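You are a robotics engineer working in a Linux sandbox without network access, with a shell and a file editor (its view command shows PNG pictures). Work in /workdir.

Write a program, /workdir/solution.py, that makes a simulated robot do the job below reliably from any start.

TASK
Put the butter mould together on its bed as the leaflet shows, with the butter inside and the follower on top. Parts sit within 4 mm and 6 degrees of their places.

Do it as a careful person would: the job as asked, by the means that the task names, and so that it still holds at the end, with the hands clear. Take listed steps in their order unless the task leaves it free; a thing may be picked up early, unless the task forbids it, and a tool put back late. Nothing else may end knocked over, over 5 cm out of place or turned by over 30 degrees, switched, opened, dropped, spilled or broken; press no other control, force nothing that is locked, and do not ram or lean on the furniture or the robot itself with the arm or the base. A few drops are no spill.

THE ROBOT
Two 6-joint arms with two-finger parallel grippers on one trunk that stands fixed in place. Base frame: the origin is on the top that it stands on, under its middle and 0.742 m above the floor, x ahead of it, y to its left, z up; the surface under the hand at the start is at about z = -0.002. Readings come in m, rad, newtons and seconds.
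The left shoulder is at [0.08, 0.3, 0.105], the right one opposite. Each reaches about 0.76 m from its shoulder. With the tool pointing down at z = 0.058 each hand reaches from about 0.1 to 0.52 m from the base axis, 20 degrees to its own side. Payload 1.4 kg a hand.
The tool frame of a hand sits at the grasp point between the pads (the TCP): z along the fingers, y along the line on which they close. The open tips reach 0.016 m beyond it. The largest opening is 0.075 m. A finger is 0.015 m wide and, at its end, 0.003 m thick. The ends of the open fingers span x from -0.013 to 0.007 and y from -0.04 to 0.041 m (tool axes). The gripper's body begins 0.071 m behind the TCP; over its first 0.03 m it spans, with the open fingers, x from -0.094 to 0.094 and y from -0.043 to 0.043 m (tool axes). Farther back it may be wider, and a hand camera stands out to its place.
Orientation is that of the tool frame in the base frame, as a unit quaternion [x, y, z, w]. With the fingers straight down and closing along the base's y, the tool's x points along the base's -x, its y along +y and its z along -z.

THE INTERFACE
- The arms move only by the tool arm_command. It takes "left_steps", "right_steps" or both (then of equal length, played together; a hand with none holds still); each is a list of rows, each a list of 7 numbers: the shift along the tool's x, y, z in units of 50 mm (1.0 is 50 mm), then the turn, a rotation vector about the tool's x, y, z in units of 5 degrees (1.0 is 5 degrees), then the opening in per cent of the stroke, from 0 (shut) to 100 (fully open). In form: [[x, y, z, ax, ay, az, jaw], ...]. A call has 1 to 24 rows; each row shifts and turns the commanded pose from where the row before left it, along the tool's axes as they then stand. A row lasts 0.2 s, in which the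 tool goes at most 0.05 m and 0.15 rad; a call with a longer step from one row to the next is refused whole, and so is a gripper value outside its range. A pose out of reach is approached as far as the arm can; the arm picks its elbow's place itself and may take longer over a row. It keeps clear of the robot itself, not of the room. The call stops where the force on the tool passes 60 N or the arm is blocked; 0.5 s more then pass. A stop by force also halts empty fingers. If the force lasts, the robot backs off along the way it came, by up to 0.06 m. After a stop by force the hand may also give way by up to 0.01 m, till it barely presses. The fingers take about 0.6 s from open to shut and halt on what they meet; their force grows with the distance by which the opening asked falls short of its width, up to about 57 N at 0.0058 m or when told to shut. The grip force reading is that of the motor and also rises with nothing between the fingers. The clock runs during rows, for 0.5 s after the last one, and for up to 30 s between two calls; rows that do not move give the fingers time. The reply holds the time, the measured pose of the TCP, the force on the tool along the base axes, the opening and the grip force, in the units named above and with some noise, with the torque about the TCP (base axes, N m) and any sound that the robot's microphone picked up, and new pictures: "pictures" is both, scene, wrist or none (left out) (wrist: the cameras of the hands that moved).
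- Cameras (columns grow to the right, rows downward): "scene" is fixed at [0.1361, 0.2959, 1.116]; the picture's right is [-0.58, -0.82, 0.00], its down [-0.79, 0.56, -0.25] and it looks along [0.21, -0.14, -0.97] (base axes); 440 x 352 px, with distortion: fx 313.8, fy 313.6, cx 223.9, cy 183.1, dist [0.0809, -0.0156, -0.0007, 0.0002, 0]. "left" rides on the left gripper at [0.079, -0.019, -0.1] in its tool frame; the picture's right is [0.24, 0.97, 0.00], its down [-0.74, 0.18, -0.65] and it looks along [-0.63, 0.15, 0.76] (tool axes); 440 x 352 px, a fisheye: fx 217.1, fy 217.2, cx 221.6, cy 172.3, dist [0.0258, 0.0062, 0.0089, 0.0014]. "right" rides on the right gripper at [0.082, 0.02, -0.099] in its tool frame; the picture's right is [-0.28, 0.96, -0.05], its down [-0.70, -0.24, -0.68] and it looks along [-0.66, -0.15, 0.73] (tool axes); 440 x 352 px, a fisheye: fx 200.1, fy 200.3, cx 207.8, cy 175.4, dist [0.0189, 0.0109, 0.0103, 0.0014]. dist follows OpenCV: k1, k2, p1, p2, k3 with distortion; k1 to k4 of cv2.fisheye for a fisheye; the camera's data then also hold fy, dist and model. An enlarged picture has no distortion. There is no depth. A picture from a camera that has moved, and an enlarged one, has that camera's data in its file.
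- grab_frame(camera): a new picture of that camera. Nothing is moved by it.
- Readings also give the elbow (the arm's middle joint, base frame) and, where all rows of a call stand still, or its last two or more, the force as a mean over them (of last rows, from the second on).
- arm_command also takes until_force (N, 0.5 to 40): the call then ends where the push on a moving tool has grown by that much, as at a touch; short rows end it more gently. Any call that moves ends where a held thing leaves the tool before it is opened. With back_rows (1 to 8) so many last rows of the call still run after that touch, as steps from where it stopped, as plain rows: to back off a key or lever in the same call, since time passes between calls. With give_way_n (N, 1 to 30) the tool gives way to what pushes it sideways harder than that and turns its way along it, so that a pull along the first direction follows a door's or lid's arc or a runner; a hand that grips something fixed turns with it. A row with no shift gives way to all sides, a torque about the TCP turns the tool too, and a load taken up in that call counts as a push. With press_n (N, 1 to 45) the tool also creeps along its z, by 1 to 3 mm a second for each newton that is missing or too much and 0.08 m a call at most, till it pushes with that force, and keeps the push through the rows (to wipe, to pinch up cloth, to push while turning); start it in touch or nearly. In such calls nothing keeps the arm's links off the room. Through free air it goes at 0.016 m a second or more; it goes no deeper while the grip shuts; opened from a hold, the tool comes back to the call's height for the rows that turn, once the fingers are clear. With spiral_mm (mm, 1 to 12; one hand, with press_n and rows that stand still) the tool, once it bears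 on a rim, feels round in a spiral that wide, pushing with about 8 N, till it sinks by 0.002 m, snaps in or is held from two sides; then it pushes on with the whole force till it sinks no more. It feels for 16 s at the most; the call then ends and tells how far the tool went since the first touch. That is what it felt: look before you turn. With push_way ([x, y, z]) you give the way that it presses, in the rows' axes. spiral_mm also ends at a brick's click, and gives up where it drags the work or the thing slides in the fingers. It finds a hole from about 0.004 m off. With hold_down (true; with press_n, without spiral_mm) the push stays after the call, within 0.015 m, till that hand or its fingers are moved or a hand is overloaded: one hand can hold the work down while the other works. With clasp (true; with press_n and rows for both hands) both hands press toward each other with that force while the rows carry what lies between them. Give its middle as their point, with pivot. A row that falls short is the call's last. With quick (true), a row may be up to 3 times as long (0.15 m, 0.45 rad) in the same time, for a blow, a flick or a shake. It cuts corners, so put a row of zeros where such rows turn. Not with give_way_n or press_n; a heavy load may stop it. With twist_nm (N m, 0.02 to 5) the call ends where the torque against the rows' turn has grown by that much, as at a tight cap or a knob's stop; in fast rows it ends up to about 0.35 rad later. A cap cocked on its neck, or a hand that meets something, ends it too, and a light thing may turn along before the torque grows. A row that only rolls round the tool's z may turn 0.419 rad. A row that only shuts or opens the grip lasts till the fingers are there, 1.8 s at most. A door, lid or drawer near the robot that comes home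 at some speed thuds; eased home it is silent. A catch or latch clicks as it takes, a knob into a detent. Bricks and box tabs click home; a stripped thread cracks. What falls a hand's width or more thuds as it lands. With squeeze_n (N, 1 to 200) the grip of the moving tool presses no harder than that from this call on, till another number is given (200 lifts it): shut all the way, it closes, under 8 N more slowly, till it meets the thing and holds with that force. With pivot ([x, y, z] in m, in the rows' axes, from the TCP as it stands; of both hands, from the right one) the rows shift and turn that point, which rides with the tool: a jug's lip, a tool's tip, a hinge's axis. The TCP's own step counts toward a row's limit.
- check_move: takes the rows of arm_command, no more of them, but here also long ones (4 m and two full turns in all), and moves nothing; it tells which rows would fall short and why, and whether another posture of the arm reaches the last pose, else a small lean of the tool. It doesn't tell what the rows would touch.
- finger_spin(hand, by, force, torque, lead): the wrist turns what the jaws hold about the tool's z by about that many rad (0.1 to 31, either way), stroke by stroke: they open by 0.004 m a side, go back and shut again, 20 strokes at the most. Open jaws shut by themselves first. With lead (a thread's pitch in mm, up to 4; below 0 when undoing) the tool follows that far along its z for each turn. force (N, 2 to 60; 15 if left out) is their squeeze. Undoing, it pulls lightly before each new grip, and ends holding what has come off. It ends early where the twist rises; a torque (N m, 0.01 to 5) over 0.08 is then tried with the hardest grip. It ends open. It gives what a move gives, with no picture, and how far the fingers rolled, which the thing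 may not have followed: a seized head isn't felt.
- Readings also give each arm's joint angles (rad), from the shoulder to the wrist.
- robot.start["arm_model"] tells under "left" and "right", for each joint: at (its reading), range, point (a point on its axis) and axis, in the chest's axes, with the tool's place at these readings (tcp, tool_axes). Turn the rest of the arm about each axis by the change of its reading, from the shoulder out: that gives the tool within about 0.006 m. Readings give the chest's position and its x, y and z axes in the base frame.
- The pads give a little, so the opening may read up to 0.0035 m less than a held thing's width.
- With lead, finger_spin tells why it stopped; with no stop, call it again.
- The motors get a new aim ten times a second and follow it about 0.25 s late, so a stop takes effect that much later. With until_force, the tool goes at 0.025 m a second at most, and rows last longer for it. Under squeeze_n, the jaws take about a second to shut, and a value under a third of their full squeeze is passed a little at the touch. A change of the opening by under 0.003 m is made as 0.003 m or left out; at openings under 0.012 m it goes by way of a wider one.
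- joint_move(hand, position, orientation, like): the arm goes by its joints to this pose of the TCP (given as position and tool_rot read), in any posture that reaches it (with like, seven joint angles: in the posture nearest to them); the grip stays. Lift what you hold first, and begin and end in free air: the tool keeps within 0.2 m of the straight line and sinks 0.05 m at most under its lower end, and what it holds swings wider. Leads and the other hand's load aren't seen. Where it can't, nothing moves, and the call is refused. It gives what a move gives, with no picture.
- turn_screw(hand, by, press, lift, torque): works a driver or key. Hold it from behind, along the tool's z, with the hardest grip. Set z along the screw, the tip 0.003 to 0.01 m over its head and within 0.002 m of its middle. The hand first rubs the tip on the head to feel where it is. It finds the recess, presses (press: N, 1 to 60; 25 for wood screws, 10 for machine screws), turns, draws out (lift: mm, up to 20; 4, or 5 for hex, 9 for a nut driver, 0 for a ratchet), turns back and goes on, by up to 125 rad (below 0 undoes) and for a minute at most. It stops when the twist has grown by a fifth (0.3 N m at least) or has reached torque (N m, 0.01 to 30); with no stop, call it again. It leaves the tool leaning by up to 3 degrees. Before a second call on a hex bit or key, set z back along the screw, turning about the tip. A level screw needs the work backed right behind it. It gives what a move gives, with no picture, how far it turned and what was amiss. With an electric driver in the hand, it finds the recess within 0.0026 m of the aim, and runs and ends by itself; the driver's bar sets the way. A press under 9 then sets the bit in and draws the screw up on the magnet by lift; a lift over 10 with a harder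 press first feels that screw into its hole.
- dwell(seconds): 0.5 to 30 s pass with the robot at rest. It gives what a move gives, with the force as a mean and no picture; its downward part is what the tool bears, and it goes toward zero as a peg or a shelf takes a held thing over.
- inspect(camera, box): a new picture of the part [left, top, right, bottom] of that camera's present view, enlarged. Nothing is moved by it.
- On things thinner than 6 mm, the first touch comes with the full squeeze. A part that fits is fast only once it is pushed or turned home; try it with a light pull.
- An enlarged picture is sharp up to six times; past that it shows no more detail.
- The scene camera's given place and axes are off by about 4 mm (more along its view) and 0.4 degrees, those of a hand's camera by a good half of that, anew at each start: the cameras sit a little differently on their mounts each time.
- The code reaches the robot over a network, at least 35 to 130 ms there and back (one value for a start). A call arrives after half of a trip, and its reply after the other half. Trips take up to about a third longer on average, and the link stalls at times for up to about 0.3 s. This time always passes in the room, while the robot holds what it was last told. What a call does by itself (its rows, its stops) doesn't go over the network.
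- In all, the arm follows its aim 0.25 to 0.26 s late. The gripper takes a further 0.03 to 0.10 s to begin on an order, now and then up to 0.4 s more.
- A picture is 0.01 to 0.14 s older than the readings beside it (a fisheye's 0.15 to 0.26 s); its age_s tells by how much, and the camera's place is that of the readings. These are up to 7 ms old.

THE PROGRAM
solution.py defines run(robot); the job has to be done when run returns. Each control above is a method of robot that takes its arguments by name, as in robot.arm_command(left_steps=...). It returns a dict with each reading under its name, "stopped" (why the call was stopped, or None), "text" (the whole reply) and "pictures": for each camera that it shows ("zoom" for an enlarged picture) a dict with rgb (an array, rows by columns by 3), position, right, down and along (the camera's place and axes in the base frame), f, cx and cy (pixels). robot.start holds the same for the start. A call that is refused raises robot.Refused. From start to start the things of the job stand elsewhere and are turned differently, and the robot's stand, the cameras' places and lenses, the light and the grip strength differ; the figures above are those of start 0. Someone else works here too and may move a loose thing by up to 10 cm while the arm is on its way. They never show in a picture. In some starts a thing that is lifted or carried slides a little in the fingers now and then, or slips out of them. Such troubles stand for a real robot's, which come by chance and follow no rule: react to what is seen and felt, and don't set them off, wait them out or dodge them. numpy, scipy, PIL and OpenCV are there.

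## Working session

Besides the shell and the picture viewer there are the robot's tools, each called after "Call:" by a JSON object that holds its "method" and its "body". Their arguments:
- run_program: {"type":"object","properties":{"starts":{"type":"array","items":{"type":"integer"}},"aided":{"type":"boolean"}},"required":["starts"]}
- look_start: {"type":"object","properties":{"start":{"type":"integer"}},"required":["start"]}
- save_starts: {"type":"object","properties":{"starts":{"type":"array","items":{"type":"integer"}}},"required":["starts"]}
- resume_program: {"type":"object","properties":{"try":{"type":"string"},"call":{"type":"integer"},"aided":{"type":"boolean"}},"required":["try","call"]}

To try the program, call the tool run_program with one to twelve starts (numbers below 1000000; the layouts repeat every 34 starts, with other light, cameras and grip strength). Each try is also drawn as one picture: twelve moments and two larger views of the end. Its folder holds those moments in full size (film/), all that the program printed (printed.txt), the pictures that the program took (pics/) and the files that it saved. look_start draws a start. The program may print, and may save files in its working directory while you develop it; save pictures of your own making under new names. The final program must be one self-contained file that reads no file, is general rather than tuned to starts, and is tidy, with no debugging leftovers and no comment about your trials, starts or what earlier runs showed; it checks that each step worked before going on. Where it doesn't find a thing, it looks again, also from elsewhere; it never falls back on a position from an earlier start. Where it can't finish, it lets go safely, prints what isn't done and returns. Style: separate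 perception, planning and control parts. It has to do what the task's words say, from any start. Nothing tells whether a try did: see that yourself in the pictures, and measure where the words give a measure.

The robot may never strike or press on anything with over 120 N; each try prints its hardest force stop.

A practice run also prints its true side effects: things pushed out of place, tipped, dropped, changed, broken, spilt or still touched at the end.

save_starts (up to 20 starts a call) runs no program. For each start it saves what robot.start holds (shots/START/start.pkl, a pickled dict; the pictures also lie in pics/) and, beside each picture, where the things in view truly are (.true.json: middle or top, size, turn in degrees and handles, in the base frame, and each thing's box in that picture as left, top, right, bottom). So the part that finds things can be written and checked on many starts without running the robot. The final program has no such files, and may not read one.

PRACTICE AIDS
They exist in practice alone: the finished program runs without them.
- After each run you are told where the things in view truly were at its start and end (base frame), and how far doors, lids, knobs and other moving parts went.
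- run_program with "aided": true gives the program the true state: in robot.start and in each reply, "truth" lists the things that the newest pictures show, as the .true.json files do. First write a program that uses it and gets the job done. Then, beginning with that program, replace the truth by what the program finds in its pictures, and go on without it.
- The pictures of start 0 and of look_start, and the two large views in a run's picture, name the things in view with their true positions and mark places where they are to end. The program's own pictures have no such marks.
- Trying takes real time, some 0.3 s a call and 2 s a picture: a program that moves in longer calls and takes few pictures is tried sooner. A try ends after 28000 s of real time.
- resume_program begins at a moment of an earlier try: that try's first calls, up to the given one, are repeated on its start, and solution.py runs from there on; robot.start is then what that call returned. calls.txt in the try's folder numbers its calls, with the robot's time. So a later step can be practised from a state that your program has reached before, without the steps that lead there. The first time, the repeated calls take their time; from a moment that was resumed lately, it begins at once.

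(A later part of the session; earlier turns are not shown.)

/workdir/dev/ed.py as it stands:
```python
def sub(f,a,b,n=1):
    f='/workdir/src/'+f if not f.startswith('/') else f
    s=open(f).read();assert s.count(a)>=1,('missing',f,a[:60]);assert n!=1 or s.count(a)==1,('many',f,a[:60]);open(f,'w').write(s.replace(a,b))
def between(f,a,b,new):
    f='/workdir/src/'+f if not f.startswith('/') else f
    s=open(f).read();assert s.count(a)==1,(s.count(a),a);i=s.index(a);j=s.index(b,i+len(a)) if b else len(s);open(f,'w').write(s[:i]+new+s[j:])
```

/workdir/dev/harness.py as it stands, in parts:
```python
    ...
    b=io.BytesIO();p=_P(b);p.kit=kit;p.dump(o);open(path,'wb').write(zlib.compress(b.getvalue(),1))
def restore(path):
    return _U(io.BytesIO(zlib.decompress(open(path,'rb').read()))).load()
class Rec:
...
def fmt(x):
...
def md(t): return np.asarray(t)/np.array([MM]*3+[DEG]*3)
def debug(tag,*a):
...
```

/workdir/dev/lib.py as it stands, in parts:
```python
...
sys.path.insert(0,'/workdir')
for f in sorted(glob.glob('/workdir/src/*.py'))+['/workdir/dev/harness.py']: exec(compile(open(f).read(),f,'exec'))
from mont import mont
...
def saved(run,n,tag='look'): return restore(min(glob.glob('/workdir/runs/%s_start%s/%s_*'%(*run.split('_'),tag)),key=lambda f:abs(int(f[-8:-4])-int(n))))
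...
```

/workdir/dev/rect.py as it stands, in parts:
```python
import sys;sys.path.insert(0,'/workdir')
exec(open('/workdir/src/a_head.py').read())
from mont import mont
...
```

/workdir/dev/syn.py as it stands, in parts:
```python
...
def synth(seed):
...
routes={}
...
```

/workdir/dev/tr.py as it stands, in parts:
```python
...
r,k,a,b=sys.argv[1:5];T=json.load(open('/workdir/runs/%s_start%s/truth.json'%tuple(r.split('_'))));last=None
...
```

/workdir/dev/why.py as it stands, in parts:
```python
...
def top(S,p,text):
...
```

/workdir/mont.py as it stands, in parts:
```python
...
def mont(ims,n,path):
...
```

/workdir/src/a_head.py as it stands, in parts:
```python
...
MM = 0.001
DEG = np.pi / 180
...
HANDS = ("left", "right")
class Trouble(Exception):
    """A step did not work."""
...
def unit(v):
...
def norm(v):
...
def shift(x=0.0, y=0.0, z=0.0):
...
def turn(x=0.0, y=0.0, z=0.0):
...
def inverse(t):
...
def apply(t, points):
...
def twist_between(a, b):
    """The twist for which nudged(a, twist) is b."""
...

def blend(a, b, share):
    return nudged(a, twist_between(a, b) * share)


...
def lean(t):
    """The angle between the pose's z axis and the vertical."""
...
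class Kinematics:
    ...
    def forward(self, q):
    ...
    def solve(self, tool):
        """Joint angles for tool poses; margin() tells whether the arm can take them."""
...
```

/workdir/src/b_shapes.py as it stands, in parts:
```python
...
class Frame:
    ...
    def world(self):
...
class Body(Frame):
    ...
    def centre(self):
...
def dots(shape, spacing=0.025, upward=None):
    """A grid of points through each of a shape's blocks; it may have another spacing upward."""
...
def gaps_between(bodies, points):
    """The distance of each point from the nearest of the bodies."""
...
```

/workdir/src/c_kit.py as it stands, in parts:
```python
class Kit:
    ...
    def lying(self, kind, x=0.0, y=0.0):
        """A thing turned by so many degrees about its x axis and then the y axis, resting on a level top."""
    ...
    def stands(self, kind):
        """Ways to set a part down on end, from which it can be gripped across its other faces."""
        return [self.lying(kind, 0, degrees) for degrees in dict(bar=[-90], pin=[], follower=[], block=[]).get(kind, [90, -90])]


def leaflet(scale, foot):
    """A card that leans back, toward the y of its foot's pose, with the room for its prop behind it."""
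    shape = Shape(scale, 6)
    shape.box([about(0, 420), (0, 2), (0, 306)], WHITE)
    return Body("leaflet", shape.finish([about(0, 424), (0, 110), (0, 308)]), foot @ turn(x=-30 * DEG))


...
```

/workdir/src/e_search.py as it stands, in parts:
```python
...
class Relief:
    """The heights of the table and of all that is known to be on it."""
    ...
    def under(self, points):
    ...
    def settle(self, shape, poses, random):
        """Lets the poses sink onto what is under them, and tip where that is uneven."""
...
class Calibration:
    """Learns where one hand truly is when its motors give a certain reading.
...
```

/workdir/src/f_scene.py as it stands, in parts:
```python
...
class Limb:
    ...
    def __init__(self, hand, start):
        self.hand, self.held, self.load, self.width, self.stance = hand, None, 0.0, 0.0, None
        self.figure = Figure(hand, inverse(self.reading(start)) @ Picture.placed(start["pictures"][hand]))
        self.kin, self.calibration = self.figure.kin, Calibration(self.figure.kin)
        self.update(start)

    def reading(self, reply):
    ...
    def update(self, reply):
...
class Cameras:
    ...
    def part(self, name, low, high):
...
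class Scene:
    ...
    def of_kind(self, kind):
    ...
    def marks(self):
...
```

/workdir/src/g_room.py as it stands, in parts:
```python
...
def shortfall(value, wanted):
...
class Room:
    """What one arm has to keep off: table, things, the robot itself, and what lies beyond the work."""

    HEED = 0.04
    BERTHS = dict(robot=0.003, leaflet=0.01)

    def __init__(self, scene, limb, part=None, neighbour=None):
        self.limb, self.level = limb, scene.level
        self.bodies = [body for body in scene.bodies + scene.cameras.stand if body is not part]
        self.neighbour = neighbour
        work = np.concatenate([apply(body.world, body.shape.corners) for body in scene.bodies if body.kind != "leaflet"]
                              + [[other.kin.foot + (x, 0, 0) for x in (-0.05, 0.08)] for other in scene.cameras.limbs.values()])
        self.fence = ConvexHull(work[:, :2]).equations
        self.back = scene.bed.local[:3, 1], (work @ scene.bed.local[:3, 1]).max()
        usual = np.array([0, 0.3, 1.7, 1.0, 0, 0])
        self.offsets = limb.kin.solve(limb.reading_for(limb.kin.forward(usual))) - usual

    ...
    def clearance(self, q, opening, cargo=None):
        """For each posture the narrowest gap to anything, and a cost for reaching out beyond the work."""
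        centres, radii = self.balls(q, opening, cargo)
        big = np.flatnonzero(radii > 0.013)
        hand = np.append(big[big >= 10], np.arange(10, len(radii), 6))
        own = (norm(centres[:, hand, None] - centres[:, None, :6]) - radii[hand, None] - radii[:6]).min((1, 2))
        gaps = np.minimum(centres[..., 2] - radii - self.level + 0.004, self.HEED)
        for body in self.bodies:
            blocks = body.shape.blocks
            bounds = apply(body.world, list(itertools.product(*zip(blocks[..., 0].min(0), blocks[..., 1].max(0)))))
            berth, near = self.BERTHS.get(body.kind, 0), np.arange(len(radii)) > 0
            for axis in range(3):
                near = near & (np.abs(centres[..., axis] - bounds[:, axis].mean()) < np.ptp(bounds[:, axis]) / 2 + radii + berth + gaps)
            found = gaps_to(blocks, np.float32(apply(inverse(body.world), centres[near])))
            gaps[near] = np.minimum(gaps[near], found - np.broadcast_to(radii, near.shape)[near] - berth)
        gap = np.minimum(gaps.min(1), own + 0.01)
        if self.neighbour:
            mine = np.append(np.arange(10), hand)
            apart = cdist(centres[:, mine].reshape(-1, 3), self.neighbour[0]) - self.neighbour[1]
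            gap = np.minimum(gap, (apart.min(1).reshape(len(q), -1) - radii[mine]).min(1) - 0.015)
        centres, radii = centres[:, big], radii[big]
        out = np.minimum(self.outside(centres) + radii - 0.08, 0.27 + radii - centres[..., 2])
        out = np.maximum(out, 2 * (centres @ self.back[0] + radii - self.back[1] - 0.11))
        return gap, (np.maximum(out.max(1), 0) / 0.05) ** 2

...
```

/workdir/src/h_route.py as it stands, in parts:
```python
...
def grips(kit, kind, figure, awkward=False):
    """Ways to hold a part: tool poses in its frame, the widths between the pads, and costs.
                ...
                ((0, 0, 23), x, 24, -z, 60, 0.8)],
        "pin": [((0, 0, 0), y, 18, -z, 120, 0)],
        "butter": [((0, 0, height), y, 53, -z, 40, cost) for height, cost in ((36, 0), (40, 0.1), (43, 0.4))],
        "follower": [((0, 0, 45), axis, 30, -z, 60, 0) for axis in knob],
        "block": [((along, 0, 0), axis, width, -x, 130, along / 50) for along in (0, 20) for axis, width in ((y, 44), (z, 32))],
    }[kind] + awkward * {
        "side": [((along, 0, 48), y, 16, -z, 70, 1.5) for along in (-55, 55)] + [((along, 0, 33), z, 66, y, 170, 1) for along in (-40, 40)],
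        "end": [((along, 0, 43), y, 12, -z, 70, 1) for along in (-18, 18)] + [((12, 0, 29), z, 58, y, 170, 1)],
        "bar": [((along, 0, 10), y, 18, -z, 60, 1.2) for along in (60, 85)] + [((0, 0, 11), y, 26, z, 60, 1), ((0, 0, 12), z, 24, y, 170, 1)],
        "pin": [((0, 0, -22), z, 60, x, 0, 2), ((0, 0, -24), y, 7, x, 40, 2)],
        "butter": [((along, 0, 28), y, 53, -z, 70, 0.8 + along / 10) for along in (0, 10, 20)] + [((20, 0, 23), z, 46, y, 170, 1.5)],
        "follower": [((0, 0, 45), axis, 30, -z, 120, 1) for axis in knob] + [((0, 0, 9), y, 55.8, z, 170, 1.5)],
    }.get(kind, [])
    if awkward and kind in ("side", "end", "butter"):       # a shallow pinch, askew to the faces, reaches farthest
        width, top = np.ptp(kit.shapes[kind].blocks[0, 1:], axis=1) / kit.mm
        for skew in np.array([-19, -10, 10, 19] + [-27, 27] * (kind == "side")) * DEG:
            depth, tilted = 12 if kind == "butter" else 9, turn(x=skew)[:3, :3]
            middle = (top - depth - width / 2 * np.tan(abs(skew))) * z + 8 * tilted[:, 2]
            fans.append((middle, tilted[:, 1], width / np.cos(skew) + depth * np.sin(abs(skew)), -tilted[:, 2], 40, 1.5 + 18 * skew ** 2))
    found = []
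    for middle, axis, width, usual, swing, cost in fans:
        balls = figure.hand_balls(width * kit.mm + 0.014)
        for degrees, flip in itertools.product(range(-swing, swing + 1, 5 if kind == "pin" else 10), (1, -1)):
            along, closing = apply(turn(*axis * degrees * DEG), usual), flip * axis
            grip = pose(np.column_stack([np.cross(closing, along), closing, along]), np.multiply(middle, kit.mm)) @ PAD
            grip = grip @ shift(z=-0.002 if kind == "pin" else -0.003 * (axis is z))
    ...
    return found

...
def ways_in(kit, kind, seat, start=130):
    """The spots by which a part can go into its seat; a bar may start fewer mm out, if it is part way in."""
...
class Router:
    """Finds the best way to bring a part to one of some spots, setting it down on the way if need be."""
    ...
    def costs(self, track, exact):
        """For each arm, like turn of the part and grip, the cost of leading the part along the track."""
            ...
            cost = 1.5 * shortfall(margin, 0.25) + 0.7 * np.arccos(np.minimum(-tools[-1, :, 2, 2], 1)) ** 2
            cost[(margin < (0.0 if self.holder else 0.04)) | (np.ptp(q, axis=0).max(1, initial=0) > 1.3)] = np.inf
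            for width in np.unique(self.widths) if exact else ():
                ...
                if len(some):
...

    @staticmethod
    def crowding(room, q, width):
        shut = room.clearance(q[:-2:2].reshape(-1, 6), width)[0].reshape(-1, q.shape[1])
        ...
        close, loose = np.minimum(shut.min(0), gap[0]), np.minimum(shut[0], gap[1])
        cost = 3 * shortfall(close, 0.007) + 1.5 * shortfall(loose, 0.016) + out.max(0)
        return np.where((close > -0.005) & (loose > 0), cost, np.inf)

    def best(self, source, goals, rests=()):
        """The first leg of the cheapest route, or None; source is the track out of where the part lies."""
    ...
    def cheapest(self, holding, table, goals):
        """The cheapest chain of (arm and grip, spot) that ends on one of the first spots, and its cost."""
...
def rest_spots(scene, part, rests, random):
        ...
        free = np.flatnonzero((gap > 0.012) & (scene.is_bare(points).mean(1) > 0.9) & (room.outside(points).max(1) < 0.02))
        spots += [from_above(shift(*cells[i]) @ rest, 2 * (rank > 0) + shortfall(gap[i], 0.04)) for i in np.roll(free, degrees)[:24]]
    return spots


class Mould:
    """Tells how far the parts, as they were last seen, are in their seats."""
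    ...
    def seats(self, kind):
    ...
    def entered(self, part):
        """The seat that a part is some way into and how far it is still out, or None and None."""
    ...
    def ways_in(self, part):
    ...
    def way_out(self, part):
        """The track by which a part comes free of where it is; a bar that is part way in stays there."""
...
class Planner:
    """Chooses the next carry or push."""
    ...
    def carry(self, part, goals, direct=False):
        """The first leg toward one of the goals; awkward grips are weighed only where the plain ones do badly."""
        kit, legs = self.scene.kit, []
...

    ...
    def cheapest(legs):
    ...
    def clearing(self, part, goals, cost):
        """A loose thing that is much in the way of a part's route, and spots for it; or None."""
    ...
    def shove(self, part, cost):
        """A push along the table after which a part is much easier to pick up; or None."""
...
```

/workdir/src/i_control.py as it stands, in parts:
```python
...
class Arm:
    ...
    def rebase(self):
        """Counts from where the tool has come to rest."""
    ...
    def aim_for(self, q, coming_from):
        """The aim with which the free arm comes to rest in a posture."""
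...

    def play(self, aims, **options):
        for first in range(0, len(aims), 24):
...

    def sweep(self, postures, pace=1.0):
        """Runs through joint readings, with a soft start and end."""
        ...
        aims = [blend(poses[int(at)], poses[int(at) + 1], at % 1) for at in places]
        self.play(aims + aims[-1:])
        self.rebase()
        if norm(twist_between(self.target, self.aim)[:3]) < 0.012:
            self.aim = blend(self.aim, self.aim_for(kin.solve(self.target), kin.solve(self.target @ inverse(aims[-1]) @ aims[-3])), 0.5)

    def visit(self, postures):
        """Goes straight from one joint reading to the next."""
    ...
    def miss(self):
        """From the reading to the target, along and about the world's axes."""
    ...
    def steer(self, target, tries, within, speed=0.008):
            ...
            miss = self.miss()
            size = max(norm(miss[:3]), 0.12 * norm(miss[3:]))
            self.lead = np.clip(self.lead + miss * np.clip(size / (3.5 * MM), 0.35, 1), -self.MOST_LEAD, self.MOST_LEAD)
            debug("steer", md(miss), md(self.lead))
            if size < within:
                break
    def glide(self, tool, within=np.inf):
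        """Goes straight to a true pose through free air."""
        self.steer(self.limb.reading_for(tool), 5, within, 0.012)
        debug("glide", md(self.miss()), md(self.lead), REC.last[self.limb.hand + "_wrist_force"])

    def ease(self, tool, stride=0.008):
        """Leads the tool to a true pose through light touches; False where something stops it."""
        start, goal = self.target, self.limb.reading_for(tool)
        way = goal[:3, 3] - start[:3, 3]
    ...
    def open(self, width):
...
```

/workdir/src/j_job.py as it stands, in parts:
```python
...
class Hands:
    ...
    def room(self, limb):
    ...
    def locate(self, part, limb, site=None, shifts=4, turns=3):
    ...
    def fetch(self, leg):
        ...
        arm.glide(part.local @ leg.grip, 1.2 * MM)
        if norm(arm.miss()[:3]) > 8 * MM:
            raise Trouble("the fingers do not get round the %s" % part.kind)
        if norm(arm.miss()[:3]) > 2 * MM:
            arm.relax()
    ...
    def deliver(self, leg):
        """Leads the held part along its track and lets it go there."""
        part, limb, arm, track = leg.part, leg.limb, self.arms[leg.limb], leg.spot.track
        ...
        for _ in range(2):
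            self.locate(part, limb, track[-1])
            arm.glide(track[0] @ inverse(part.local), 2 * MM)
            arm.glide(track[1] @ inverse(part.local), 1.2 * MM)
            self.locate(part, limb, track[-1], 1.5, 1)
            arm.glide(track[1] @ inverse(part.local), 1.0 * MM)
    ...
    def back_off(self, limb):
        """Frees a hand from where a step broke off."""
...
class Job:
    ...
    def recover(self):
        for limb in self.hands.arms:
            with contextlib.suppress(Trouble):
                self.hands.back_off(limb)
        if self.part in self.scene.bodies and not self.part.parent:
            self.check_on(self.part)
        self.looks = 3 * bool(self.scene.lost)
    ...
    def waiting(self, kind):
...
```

```bash
cd /workdir && cat > /tmp/e.py <<'EOF'
exec(open('/workdir/dev/ed.py').read())
between('i_control.py','    def play(self','    def sweep(','''    def settle(self, before):
        """Makes good the drift of the robot's own record of the aim, after a free move from the given aim."""
        self.rebase()
        likely = self.aim_for(*self.limb.kin.solve(np.array([self.target, self.target @ inverse(self.aim) @ before])))
        self.aim = blend(self.aim, likely, np.clip(size_of(twist_between(self.aim, likely)) / (5 * MM), 0.5, 1))

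    def play(self, aims, **options):
        kin = self.limb.kin
        aims = [aim if aim is self.aim else kin.forward(np.clip(kin.solve(aim), kin.LOW, kin.HIGH)) for aim in aims]
        for first in range(0, len(aims), 24):
            some = np.array([self.aim, *aims[first:first + 24]])
            rows = [[*map(float, step), self.jaw] for step in twist_between(some[:-1], some[1:]).round(9) / self.ROW_UNITS]
            try:
                reply = self.robot.arm_command(**{self.limb.hand + "_steps": rows}, **options)
            except self.robot.Refused as refusal:
                self.rebase()
                raise Trouble(str(refusal))
            for limb in self.limbs.values():
                limb.update(reply)
            fault = reply["stopped"] or "out of reach" in reply["text"] and "a pose was out of reach"
            self.aim = self.limb.reading(reply) if fault else some[-1]
            if fault:
                self.rebase()
                raise Trouble(fault)

''')
between('i_control.py','''        self.play(aims + aims[-1:])''','    def visit(','''        self.play(aims + aims[-1:])
        debug("swept", self.limb.hand, len(aims), md(twist_between(self.aim, self.limb.stance.read)))
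        self.settle(aims[-3])

''')
sub('i_control.py','''            size = max(norm(miss[:3]), 0.12 * norm(miss[3:]))
            self.lead = np.clip(self.lead + miss * np.clip(size / (3.5 * MM), 0.35, 1), -self.MOST_LEAD, self.MOST_LEAD)
            debug("steer", md(miss), md(self.lead))
            if size < within:''','''            self.lead = np.clip(self.lead + miss * np.clip(size_of(miss) / (3.5 * MM), 0.35, 1), -self.MOST_LEAD, self.MOST_LEAD)
            debug("steer", md(miss), md(self.lead))
            if size_of(miss) < within:''')
sub('i_control.py','''REC.last[self.limb.hand + "_wrist_force"])

    def ease(''','''REC.last[self.limb.hand + "_wrist_force"])
        if norm(self.miss()[:3]) > within + 7 * MM:
            raise Trouble("the %s hand is held up" % self.limb.hand)

    def ease(''')
sub('a_head.py','''def blend(a, b, share):''','''def size_of(twist, lever=0.12):
    """The larger of a twist's shift and of how far it turns the end of a lever."""
    return max(norm(twist[:3]), lever * norm(twist[3:]))


def blend(a, b, share):''')
sub('j_job.py','''        if norm(arm.miss()[:3]) > 8 * MM:
            raise Trouble("the fingers do not get round the %s" % part.kind)
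''','')
sub('f_scene.py','''        self.kin, self.calibration = self.figure.kin, Calibration(self.figure.kin)
''','''        self.kin, self.calibration = self.figure.kin, Calibration(self.figure.kin)
        self.setbacks = []      # the postures in which steps have failed
''')
sub('h_route.py','''            cost[(margin <''','''            cost += sum(1.5 * np.exp(-(norm(q - posture).min(0) / 0.3) ** 2) for posture in room.limb.setbacks)
            cost[(margin <''')
sub('j_job.py','''        for limb in self.hands.arms:
            with contextlib.suppress(Trouble):
                self.hands.back_off(limb)
        if self.part''','''        for limb in self.hands.arms:
            limb.setbacks.append(limb.posture)
            with contextlib.suppress(Trouble):
                self.hands.back_off(limb)
        if self.part''')
sub('g_room.py','''        for body in self.bodies:
            blocks = body.shape.blocks''','''        cramped = shortfall(gaps_between(self.stand, centres[:, hand].reshape(-1, 3)).reshape(len(q), -1) - radii[hand], 0.03).max(1)
        for body in self.bodies:
            blocks = body.shape.blocks''')
sub('g_room.py','''        return gap, (np.maximum(out.max(1), 0) / 0.05) ** 2''','''        return gap, (np.maximum(out.max(1), 0) / 0.05) ** 2 + 3 * cramped''')
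sub('g_room.py','''and a cost for reaching out beyond the work."""''','''and a cost for coming near the arm's foot or beyond the work."""''')
sub('g_room.py','''        self.neighbour = neighbour
        work''','''        self.neighbour, self.stand = neighbour, [scene.cameras.stand[HANDS.index(limb.hand)]]
        work''')
sub('j_job.py','''            self.locate(part, limb, track[-1])
            arm.glide(track[0] @ inverse(part.local), 2 * MM)''','''            self.locate(part, limb, track[-1])
            if size_of(twist_between(leg.grip, inverse(part.local)), 0.06) > 6 * MM:
                return
            arm.glide(track[0] @ inverse(part.local), 2 * MM)''')
sub('j_job.py','''"""Leads the held part along its track and lets it go there."""''','''"""Leads the held part along its track and lets it go there, unless it has shifted so that a new plan is needed."""''')
sub('/workdir/dev/harness.py','''def restore(path):
''','''Limb.setbacks=[]
def restore(path):
''')
EOF
python /tmp/e.py; cat dev/why.py; cat > dev/top.py <<'EOF'
def topview(S,extra=(),size=700,centre=None,span=0.9,text=''):
    im=np.full((size,size,3),235,np.uint8);c=np.array([0.35,0.1]) if centre is None else centre[:2]
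    px=lambda p:np.int32(np.column_stack([size/2-(p[:,1]-c[1])*size/span,size/2-(p[:,0]-c[0])*size/span]))
    for b in sorted(S.bodies+S.cameras.stand+list(extra),key=lambda b:b.centre[2]):
        for bl in b.shape.blocks:
            P=cv2.convexHull(px(apply(b.world,list(itertools.product(*bl)))))
            col=dict(bed=(120,80,60),holder=(170,100,60),side=(230,190,110),end=(240,210,130),bar=(200,110,50),pin=(220,200,0),butter=(255,255,170),follower=(220,170,120),block=(150,70,40)).get(b.kind,(150,150,150))
            cv2.fillConvexPoly(im,P,col);cv2.polylines(im,[P],True,(255,0,0) if b in extra else (0,0,0))
    cv2.putText(im,text,(4,16),0,0.5,(0,0,0));return im
EOF
cat > /tmp/f.py <<'EOF'
exec(open('/workdir/dev/lib.py').read());exec(open('/workdir/dev/top.py').read())
ims=[]
for r,n,kind in (('020_341',804,'pin'),('020_346',590,'bar')):
    job=saved(r,n,'ck');S=job.scene;P=job.waiting(kind);ims.append(topview(S,text=r))
    for p in P:
        print(r,fmt(p.world),p.centre/MM,lean(p.world)/DEG,S.level)
        R=Router(S,p,grips(S.kit,kind,job.planner.figure,True));f=R.costs(job.mould.way_out(p),True)+R.grip_costs;print(' pick',f.min((1,2)),np.isfinite(f).sum((1,2)), np.isfinite(R.costs(job.mould.way_out(p),False)).sum((1,2)))
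        print(' goals',[R.costs(g.track,True).min((1,2)) for g in job.mould.ways_in(p)])
mont(ims,2,'/tmp/a.png')
EOF
python /tmp/f.py;python dev/tr.py 020_341 pin 709 745;python dev/tr.py 020_346 bar 550 590; cat mont.py
```

```text
exec(open('/workdir/dev/syn.py').read().split("if __name__")[0])
def top(S,p,text):
    im=np.full((380,440,3),255,np.uint8);f=lambda P:np.int32(np.stack([220-P[...,1]*400,340-P[...,0]*400],-1))
    for u in f(S.cells[S.bare>.6]): cv2.circle(im,tuple(u),1,(215,240,215),-1)
    for b in S.bodies+S.cameras.stand[:3]:
        for k in b.shape.blocks[:1 if b.kind=='leaflet' else 9]: cv2.polylines(im,[cv2.convexHull(f(apply(b.world,list(itertools.product(*k)))))],True,(255,0,0) if b is p else (0,0,255) if b.kind=='robot' else (0,0,0))
    cv2.putText(im,text,(4,16),0,.5,(200,0,200));return im
ims=[]
for a in sys.argv[1:]:
    s,k=a.split(':');S=scene_of(s);r=planall(S,[s],k)
    if not r: continue
    p,goals=r;src=np.array([shift(z=.035)@p.local,p.local])
    R=Router(S,p,grips(S.kit,k,S.cameras.limbs['left'].figure,True));f=lambda c:'%d/%s'%(np.isfinite(c).sum(),fmt(c.min((1,2))))
    G=np.array([R.costs(g.track,True).min((1,2))+R.obstruction(g)+g.cost for g in goals]);G0=np.array([R.costs(g.track,False).min((1,2))+g.cost for g in goals])
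    print(a,'src',f(R.costs(src,False)),f(R.costs(src,True)),'goals',fmt(G0.min(0)),fmt(G.min(0)));ims.append(top(S,p,a))
mont(ims,4,'/tmp/a.png')
020_341 <588.2 305.1 2.9 -51.7 -172.2 0.1> [588.29 305.07  26.13] 179.83216003026598 -0.0037861495542257976
 pick [inf inf] [0 0] [46  0]
 goals [array([6.38,  inf]), array([3.34,  inf]), array([1.02, 2.96]), array([0.04, 0.41])]
020_346 <254.7 266.2 8.6 -48.8 92.7 -91.2> [235.18 214.65   6.76] 89.81829604332376 -0.0036676491861646256
 pick [1.  1.4] [14  1] [14  1]
 goals [array([8.16,  inf]), array([5.5, inf]), array([0.59, 0.78]), array([0.59, 0.72]), array([0.05, 0.19]), array([0.  , 0.17]), array([0.09, 0.19]), array([0.  , 0.17])]
709 [(487, 246, 34, 152, 83), (286, -210, 4, 149, 82), (216, 37, 13, -49, 0)]
710 [(588, 307, 30, -112, 174), (286, -210, 4, 149, 82), (216, 37, 13, -49, 0)]
711 [(584, 307, 28, -101, 180), (286, -210, 4, 149, 82), (216, 37, 13, -49, 0)]
550 [(372, 209, 52, -126, 0), (221, 254, 42, 134, 0)]
552 [(372, 209, 52, -126, 0), (231, 212, 10, -123, 90)]
553 [(372, 209, 52, -126, 0), (231, 212, 10, -122, 90)]
import pickle,numpy as np,cv2,sys
def mont(ims,n,path):
    h=max(i.shape[0] for i in ims);w=max(i.shape[1] for i in ims)
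    rows=(len(ims)+n-1)//n
    M=np.zeros((rows*h,n*w,3),np.uint8)
    for k,i in enumerate(ims):
        M[k//n*h:k//n*h+i.shape[0],k%n*w:k%n*w+i.shape[1]]=i
    cv2.imwrite(path,M[...,::-1])
if __name__=='__main__':
    ims=[]
    for s in range(34):
        d=pickle.load(open(f'shots/{s}/start.pkl','rb'))
        p=d['pictures']['scene']
        im=p['rgb'].copy();cv2.putText(im,str(s),(5,25),0,0.9,(255,0,255),2)
        ims.append(im)
        print(s,p['position'],p['along'],p['f'],p['rgb'].shape,d['left_position'],d['right_position'],d['pictures']['left']['f'],d['pictures']['left']['model'])
    for k in range(3): mont(ims[k*12:k*12+12],4,f'/tmp/m{k}.png')
```

View /tmp/a.png

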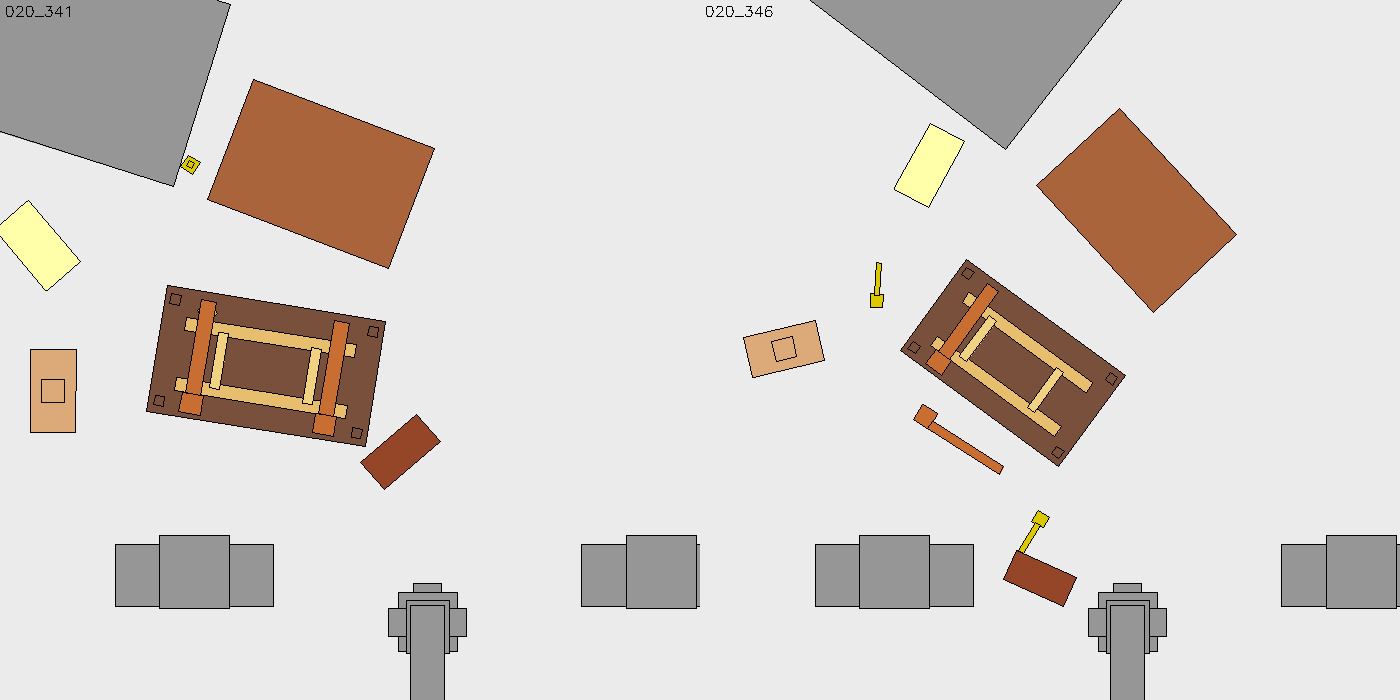

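```bash
cd /workdir && cat dev/syn.py; ls sv | head -50; sed -n '/^class Relief/,/^def jiggled/p' src/e_search.py
```

```text
# synthetic scenes for the planner: syn.py seeds...   (layout = seed%34; seeds>=34 shuffle loose things)
exec(open('/workdir/dev/lib.py').read())
BASE=restore('sv/s131.pkl')[0]
BASE.cameras.stand=robot_stand()
for l in BASE.cameras.limbs.values(): l.calibration=Calibration(l.kin)
def gap(a,b): return min(gaps_to(q.shape.blocks,apply(inverse(q.world)@p.world,dots(p.shape,.012))).min() for p,q in((a,b),(b,a)) if p.kind!='leaflet' and p.kind!='robot')
def synth(seed):
    s=seed%34;T={};r=np.random.default_rng(seed)
    for f in glob.glob(f'shots/{s}/pics/*.true.json'):
        for t in json.load(open(f))['things']:
            if not any(k[0]==t['name'] and norm(np.subtract(k[1],t['centre']))<.01 for k in T): T[t['name'],tuple(t['centre'])]=t
    if not any(k[0]=='board holder' for k in T): return None
    g=lambda n:[t for t in T.values() if t['name']==n]
    S=Scene(BASE.cameras);h=g('board holder')[0];K=S.kit=Kit(h['size'][0]/.236);S.level=h['foot_top_z'][0]
    S.holder=K.body('holder',shift(*h['centre'][:2],S.level)@turn(z=h['yaw']*DEG))
    S.bodies=[S.holder]+[K.body(k,S.holder.local@w) for k,w in K.in_holder()]
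    loose=[]
    for n,k in (('tie bar','bar'),('brass pin','pin'),('butter pat','butter'),('knobbed follower','follower'),('pin holder','block')):
        for t in g(n):
            rest=K.rests(k)[int(t['tilt']>150 if k=='pin' else k=='block' and t['tilt']>45)]
            loose.append(K.body(k,shift(*t['centre'][:2],S.level+.008*(k=='butter'))@turn(z=(t['yaw']+90*(k=='bar'))*DEG)@rest))
    best=(-9,)
    for _ in range(40):
        bed=K.body('bed',S.holder.local@shift(r.normal()*.04,r.uniform(-.23,-.18)*K.scale,22*K.mm)@turn(z=r.normal()*8*DEG))
        v=min(gap(bed,b) for b in loose*(seed<34)+[S.holder]+S.cameras.stand)
        if v>best[0]: best=v,bed
        if v>.008: break
    S.bed=best[1];S.bodies+=[S.bed,leaflet(1,S.bed.local@shift(-.39,.25,-22*K.mm))]
    for b in loose:
        w=b.local
        for i in range(300):
            if seed>=34 or i:
                c=apply(w,b.shape.centre);b.local=shift(*(c+np.append(r.normal(size=2)*(.02+i*.0003),0)))@turn(z=r.uniform(0,6.28))@shift(*-c)@w
            if min(gap(b,o) for o in S.bodies+S.cameras.stand)>(.004 if seed>=34 else -.004): break
        S.bodies.append(b)
    y=apply(inverse(S.bed.local),np.pad(S.cells,((0,0),(0,0),(0,1))))[...,1];S.bare[:]=(y>-.24)&(y<.33)
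    return S
routes={}
def debug(tag,*a):
    if tag=='route': routes[a[1]]=a[-1]
def planall(S,o,stop=None):
    t=time.time();P=Planner(S);M=P.mould
    for kind in S.kit.seats():
        parts=[p for p in S.of_kind(kind) if not M.sits(p)];extra=0
        while parts and M.free_seats(parts[0]):
            leg=P.cheapest([P.carry(p,M.ways_in(p)) for p in parts]);cost=leg.cost if leg else np.inf;rt=routes[cost] if leg else None
            p=leg.part if leg else parts[0];goals=M.ways_in(p);seats=M.free_seats(p);n=len(goals)//len(seats)
            if stop==kind and cost>P.DEAR: return p,goals
            if cost>P.DEAR and extra<3:
                extra+=1;x=P.shove(p,cost)
                if x: o.append('(%.0f shove %.0f)'%(cost,x.cost));p.local=x.spot.track[-1];continue
                x=P.clearing(p,goals,cost)
                if x: o.append('(%.0f clear %s %.0f)'%(cost,x[0].part.kind,x[0].cost));x[0].part.local=x[0].spot.track[-1];continue
            o.append('%s %s'%(kind[:3],'%.0f:%s%d'%(leg.cost,''.join('LR'[a] for a,g,i in rt),rt[-1][2]%n) if leg else 'NONE'))
            p.local=seats[rt[-1][2]//n if leg else 0];parts.remove(p)
    print(*o,'%.0fs'%(time.time()-t),flush=True)
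def scene_of(a):
    if a[0]=='r': return restore(sorted(glob.glob('runs/%s_start%s/ck_*'%tuple(a[1:].split('_'))))[-1]).scene
    if a[0]!='s': return synth(int(a))
    S=restore(f'sv/{a}.pkl')[0];L=S.of_kind('leaflet')[0];S.bodies.remove(L);S.bodies.append(leaflet(L.shape.mm/MM,L.local));S.cameras.stand=robot_stand();return S
if __name__=='__main__':
    for a in sys.argv[1:]:
        S=scene_of(a)
        if S: planall(S,[a])
pre104.pkl
pre107.pkl
pre110.pkl
pre112.pkl
pre115.pkl
pre121.pkl
pre126.pkl
pre129.pkl
pre131.pkl
pre132.pkl
pre133.pkl
pre134.pkl
s104.pkl
s107.pkl
s110.pkl
s112.pkl
s115.pkl
s121.pkl
s126.pkl
s129.pkl
s131.pkl
s132.pkl
s133.pkl
s134.pkl
class Relief:
    """The heights of the table and of all that is known to be on it."""

    STEP, LOW, CELLS = 2.5 * MM, np.array([-0.3, -0.9]), (560, 720)

    def __init__(self, bodies, level):
        self.heights = np.full(self.CELLS, level, np.float32)
        for body in bodies:
            points = apply(body.world, dots(body.shape, 1.5 * self.STEP, 1 if abs(body.world[2, 2]) > 0.95 else None))
            np.maximum.at(self.heights, self.cells(points), points[:, 2])
        self.heights = ndimage.minimum_filter(ndimage.maximum_filter(self.heights, 3), 5)

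    def cells(self, points):
        return tuple(np.clip((points[..., i] - self.LOW[i]) / self.STEP, 0, self.CELLS[i] - 1).astype(int) for i in (0, 1))

    def under(self, points):
        return self.heights[self.cells(points)]

    def hover(self, points, poses):
        """How far each pose could sink till one of its points touches."""
        placed = points @ poses[:, :3, :3].swapaxes(1, 2) + poses[:, None, :3, 3]
        return (placed[..., 2] - self.under(placed)).min(1)

    def settle(self, shape, poses, random):
        """Lets the poses sink onto what is under them, and tip where that is uneven."""
        points = dots(shape)
        poses[:, 2, 3] -= self.hover(points, poses)
        high = np.flatnonzero((points @ poses[:, 2, :3].T + poses[:, 2, 3]).min(0) > self.heights[0, 0] + 2 * MM)
        for width in np.geomspace(0.2, 0.04, 14) if len(high) else ():
            tipped = jiggled(poses[high], shape.centre, random, 0, (width, width, 0))
            tipped[:, 2, 3] -= self.hover(points, tipped)
            lower = (tipped - poses[high])[:, 2] @ (*shape.centre, 1) < 0
            poses[high[lower]] = tipped[lower]
        return poses


def jiggled(poses, centre, random, shifts, turns):
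```

```bash
cd /workdir && cat > /tmp/e.py <<'EOF'
exec(open('/workdir/dev/ed.py').read())
between('h_route.py','''        """The first leg toward one of the goals; awkward''','    @staticmethod\n    def cheapest(legs)','''        """The first leg toward one of the goals; awkward grips and rests are weighed only where plain ones do badly."""
        kit, leg = self.scene.kit, None
        usual = [] if direct else kit.rests(part.kind)[:1]
        for awkward, rests, above in [(False, usual, 0), (True, usual, 7)] + [(True, usual + kit.stands(part.kind), 14)] * (not direct):
            if not leg or leg.cost > above:
                router = Router(self.scene, part, grips(kit, part.kind, self.figure, awkward), self.whim)
                leg = self.cheapest([leg, router.best(self.mould.way_out(part), goals, rests)])
        return leg

''')
between('c_kit.py','''        """Ways to set a part down on end,''','\n\ndef leaflet','''        """Other ways to set a part down, by which one that is overturned can be brought upright."""
        ways = dict(side=[(0, 90), (0, -90), (90, 0), (-90, 0)], end=[(0, 90), (90, 0)], bar=[(0, -90), (90, 2), (-90, 2), (180, 6)],
                    butter=[(0, 90), (90, 0)], follower=[(111, 0), (180, 0)]).get(kind, [])
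        return [self.lying(kind, *degrees) for degrees in ways]
''')
sub('h_route.py','''        "bar": [((along, 0, 10), y, 18, -z, 60, 1.2) for along in (60, 85)] + [((0, 0, 11), y, 26, z, 60, 1), ((0, 0, 12), z, 24, y, 170, 1)],
        "pin": [((0, 0, -22), z, 60, x, 0, 2), ((0, 0, -24), y, 7, x, 40, 2)],''','''        "bar": [((along, 0, 10), y, 18, -z, 60, 1.2) for along in (60, 85)] + [((along, 0, 6), z, 12, y, 170, 1) for along in (40, 80)]
               + [((0, 0, 11), y, 26, z, 60, 1), ((50, 0, 3), y, 18, z, 60, 1)],
        "pin": [((0, 0, -22), z, 60, x, 0, 2), ((0, 0, -24), y, 7, x, 40, 2), ((0, 0, -38), y, 7, x + z, 40, 2)],''')
sub('h_route.py','apply(turn(*axis * degrees * DEG), usual)','apply(turn(*axis * degrees * DEG), unit(usual))')
sub('h_route.py','np.roll(free, degrees)[:24]]','np.roll(free, degrees)[:12 if rank else 24]]')
sub('g_room.py','''    BERTHS = dict(robot=0.003, leaflet=0.01)
''','''    BERTHS = dict(robot=0.003, leaflet=-0.015)
''')
sub('g_room.py','''        self.neighbour, self.stand = neighbour, [scene.cameras.stand[HANDS.index(limb.hand)]]
''','''        self.neighbour, self.shunned = neighbour, [scene.cameras.stand[HANDS.index(limb.hand)]] + scene.of_kind("leaflet")
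''')
sub('g_room.py','gaps_between(self.stand, centres','gaps_between(self.shunned, centres')
sub('g_room.py','''and a cost for coming near the arm's foot or beyond the work."""''','''and a cost for nearing its foot or the leaflet, or leaving the work."""''')
sub('h_route.py','''+ out.max(0)
''','''+ out.max(0)
''')
EOF
python /tmp/e.py; cat > dev/fall.py <<'EOF'
# fall.py seeds : planner on dropped parts
exec(open('/workdir/dev/syn.py').read().split("if __name__")[0]);exec(open('/workdir/dev/top.py').read())
ORDER='side side end end bar bar pin pin butter follower'.split()
def fallen(seed):
    r=np.random.default_rng(seed);S=None
    while not S: S=synth(int(r.integers(34,3400)))
    M=Mould(S);n=seed%10;S.lay=0
    for i,k in enumerate(ORDER[:n+1]):
        p=S.of_kind(k)[ORDER[:i].count(k)];seat=M.seats(k)[ORDER[:i].count(k)]
        if i<n: p.local=seat
    S.bodies.remove(p);rel=Relief(S.marks()+S.cameras.stand[:3],S.level);S.bodies.append(p)
    R=S.kit.rests(k,True);R=R[:2] if k=='pin' else R[1:]
    for _ in range(100):
        c=p.centre+r.random()*(seat[:3,3]-p.centre)+r.normal(size=3)*0.045
        w=rel.settle(p.shape,np.array([shift(*c)@turn(z=r.uniform(0,6.28))@R[r.integers(len(R))]]),r)[0]
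        pts=apply(w,dots(p.shape,.006));t=pts[pts[:,2]-rel.under(pts)<0.003][:,:2];c=apply(w,p.shape.centre)
        if c[2]<S.level+0.06 and gaps_between(S.cameras.stand+S.of_kind('leaflet'),pts).min()>0 and (pts[:,2].min()<S.level+.002 or len(t)>3 and cv2.pointPolygonTest(cv2.convexHull(np.float32(t)),tuple(c[:2]),True)>-0.003): break
    p.local=w;return S,p
def solve(seed):
    S,p=fallen(seed);P=Planner(S);M=P.mould;t=time.time();o=[seed,p.kind,'z%.0f'%(p.centre[2]/MM),fmt(p.world[2,:3])]
    for it in range(8):
        if M.entered(p)[0] is not None: o.append('OK');break
        goals=M.ways_in(p);leg=P.carry(p,goals);cost=leg.cost if leg else np.inf
        if cost>P.DEAR and (it==0 or not leg):
            x=P.shove(p,cost)
            if x: o.append('(%.0f shove %.0f)'%(cost,x.cost));p.local=x.spot.track[-1];continue
            x=not leg and P.clearing(p,goals,cost)
            if x: o.append('(%.0f clear %s %.0f)'%(cost,x[0].part.kind,x[0].cost));x[0].part.local=x[0].spot.track[-1];continue
        if not leg: o.append('NONE');break
        o+=['%.0f:%s'%(cost,''.join('LR'[a] for a,g,i in routes[cost])),'OK'];break
    print(*o,'%.0fs'%(time.time()-t),flush=True)
if __name__=='__main__':
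    if sys.argv[1]=='show':
        ims=[]
        for a in sys.argv[2:]:
            S,p=fallen(int(a));R=Router(S,p,grips(S.kit,p.kind,S.cameras.limbs['left'].figure,True));src=Mould(S).way_out(p);f=lambda c:'%d/%s'%(np.isfinite(c).sum(),fmt(c.min((1,2))))
            print(a,p.kind,f(R.costs(src,False)),f(R.costs(src,True)));ims.append(topview(S,[p],400,span=1.0,text=a))
        mont(ims,4,'/tmp/a.png')
    else:
        for a in sys.argv[1:]: solve(int(a))
EOF
export OMP_NUM_THREADS=1 OPENBLAS_NUM_THREADS=1; (timeout 560 python dev/fall.py $(seq 0 29) > /tmp/f1.txt 2>&1 &) ; timeout 560 python dev/fall.py $(seq 30 59) > /tmp/f2.txt 2>&1; cat /tmp/f1.txt /tmp/f2.txt
```

```text
0 side z23 [0.00 -1.00 0.00] 11:RL OK 3s
1 side z24 [0.04 -0.99 -0.14] 14:LL OK 3s
2 end z18 [0.00 1.00 0.00] 18:RL OK 9s
3 end z18 [0.00 1.00 0.00] NONE 24s
4 bar z17 [-0.00 -0.02 -1.00] 21:LLRL OK 8s
5 bar z26 [-0.17 -0.01 -0.99] (inf shove 2) 25:LLRL OK 6s
6 pin z4 [0.99 0.00 0.13] 8:L OK 1s
7 pin z20 [0.62 0.15 -0.77] 5:RL OK 1s
8 butter z40 [-1.00 0.00 0.00] 2:L OK 0s
9 follower z18 [0.00 0.00 -1.00] NONE 9s
10 side z53 [-0.21 -0.97 0.06] 4:R OK 0s
11 side z32 [-0.25 0.97 -0.04] 7:R OK 1s
12 end z45 [-1.00 0.00 0.00] 7:RL OK 12s
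13 end z31 [-1.00 0.00 0.00] 4:RR OK 1s
14 bar z-0 [-0.10 0.00 -0.99] 15:RLL OK 6s
15 bar z7 [-0.10 0.00 -0.99] 14:LRL OK 4s
16 pin z44 [0.00 0.00 -1.00] NONE 24s
17 pin z23 [0.00 0.00 -1.00] NONE 49s
18 butter z20 [0.00 1.00 0.00] 11:LL OK 3s
19 follower z23 [0.00 0.00 -1.00] NONE 11s
20 side z24 [0.00 1.00 0.00] 11:LL OK 4s
21 side z43 [0.19 -0.97 -0.15] 11:LL OK 3s
22 end z11 [0.06 0.94 0.33] NONE 1s
23 end z47 [-1.00 0.00 0.00] 7:LL OK 2s
24 bar z10 [-0.03 1.00 0.00] 12:LL OK 10s
25 bar z6 [-0.03 1.00 0.00] 6:RL OK 2s
26 pin z46 [-0.02 -0.04 -1.00] 11:RL OK 8s
27 pin z22 [0.00 0.00 -1.00] NONE 46s
Traceback (most recent call last):
  File "/workdir/dev/fall.py", line 40, in <module>
    for a in sys.argv[1:]: solve(int(a))
                           ~~~~~^^^^^^^^
  File "/workdir/dev/fall.py", line 20, in solve
    S,p=fallen(seed);P=Planner(S);M=P.mould;t=time.time();o=[seed,p.kind,'z%.0f'%(p.centre[2]/MM),fmt(p.world[2,:3])]
        ~~~~~~^^^^^^
  File "/workdir/dev/fall.py", line 9, in fallen
    p=S.of_kind(k)[ORDER[:i].count(k)];seat=M.seats(k)[ORDER[:i].count(k)]
      ~~~~~~~~~~~~^^^^^^^^^^^^^^^^^^^^
IndexError: list index out of range
30 side z43 [0.30 -0.86 0.41] 3:L OK 0s
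31 side z17 [-0.09 -0.99 0.13] 10:RL OK 3s
32 end z20 [0.02 1.00 -0.04] 18:RL OK 6s
33 end z18 [0.29 0.94 -0.17] NONE 21s
34 bar z28 [-0.03 0.99 0.13] (13 shove 4) 6:LR OK 8s
35 bar z7 [-0.06 -0.97 -0.25] NONE 33s
36 pin z24 [0.00 0.00 -1.00] NONE 47s
37 pin z32 [0.00 0.00 -1.00] NONE 45s
38 butter z44 [-1.00 0.00 0.00] NONE 47s
39 follower z24 [0.00 0.93 -0.36] NONE 24s
40 side z27 [0.00 -1.00 0.00] 11:RL OK 2s
41 side z44 [-0.11 -0.97 -0.19] 11:RR OK 4s
42 end z43 [-0.99 0.06 0.15] NONE 99s
43 end z50 [-1.00 0.00 0.00] 3:LL OK 1s
44 bar z9 [-0.03 1.00 0.00] 9:RL OK 9s
45 bar z10 [-0.03 1.00 0.00] 15:RRL OK 6s
46 pin z47 [0.18 0.34 -0.92] 7:RL OK 2s
47 pin z24 [0.00 0.00 -1.00] NONE 45s
48 butter z18 [0.00 1.00 0.00] 13:LR OK 7s
49 follower z21 [0.00 1.00 0.00] 10:R OK 2s
50 side z26 [-0.05 -0.97 -0.24] 11:RL OK 4s
51 side z28 [0.00 -1.00 0.00] 10:RR OK 3s
52 end z57 [-0.99 0.11 -0.07] 5:LL OK 6s
53 end z11 [-0.28 0.95 0.16] NONE 22s
54 bar z29 [-0.02 0.97 -0.24] NONE 63s
55 bar z21 [0.12 0.11 -0.99] 23:LRLL OK 7s
56 pin z46 [0.00 0.00 -1.00] 12:RL OK 11s
57 pin z23 [0.00 0.00 -1.00] NONE 22s
```

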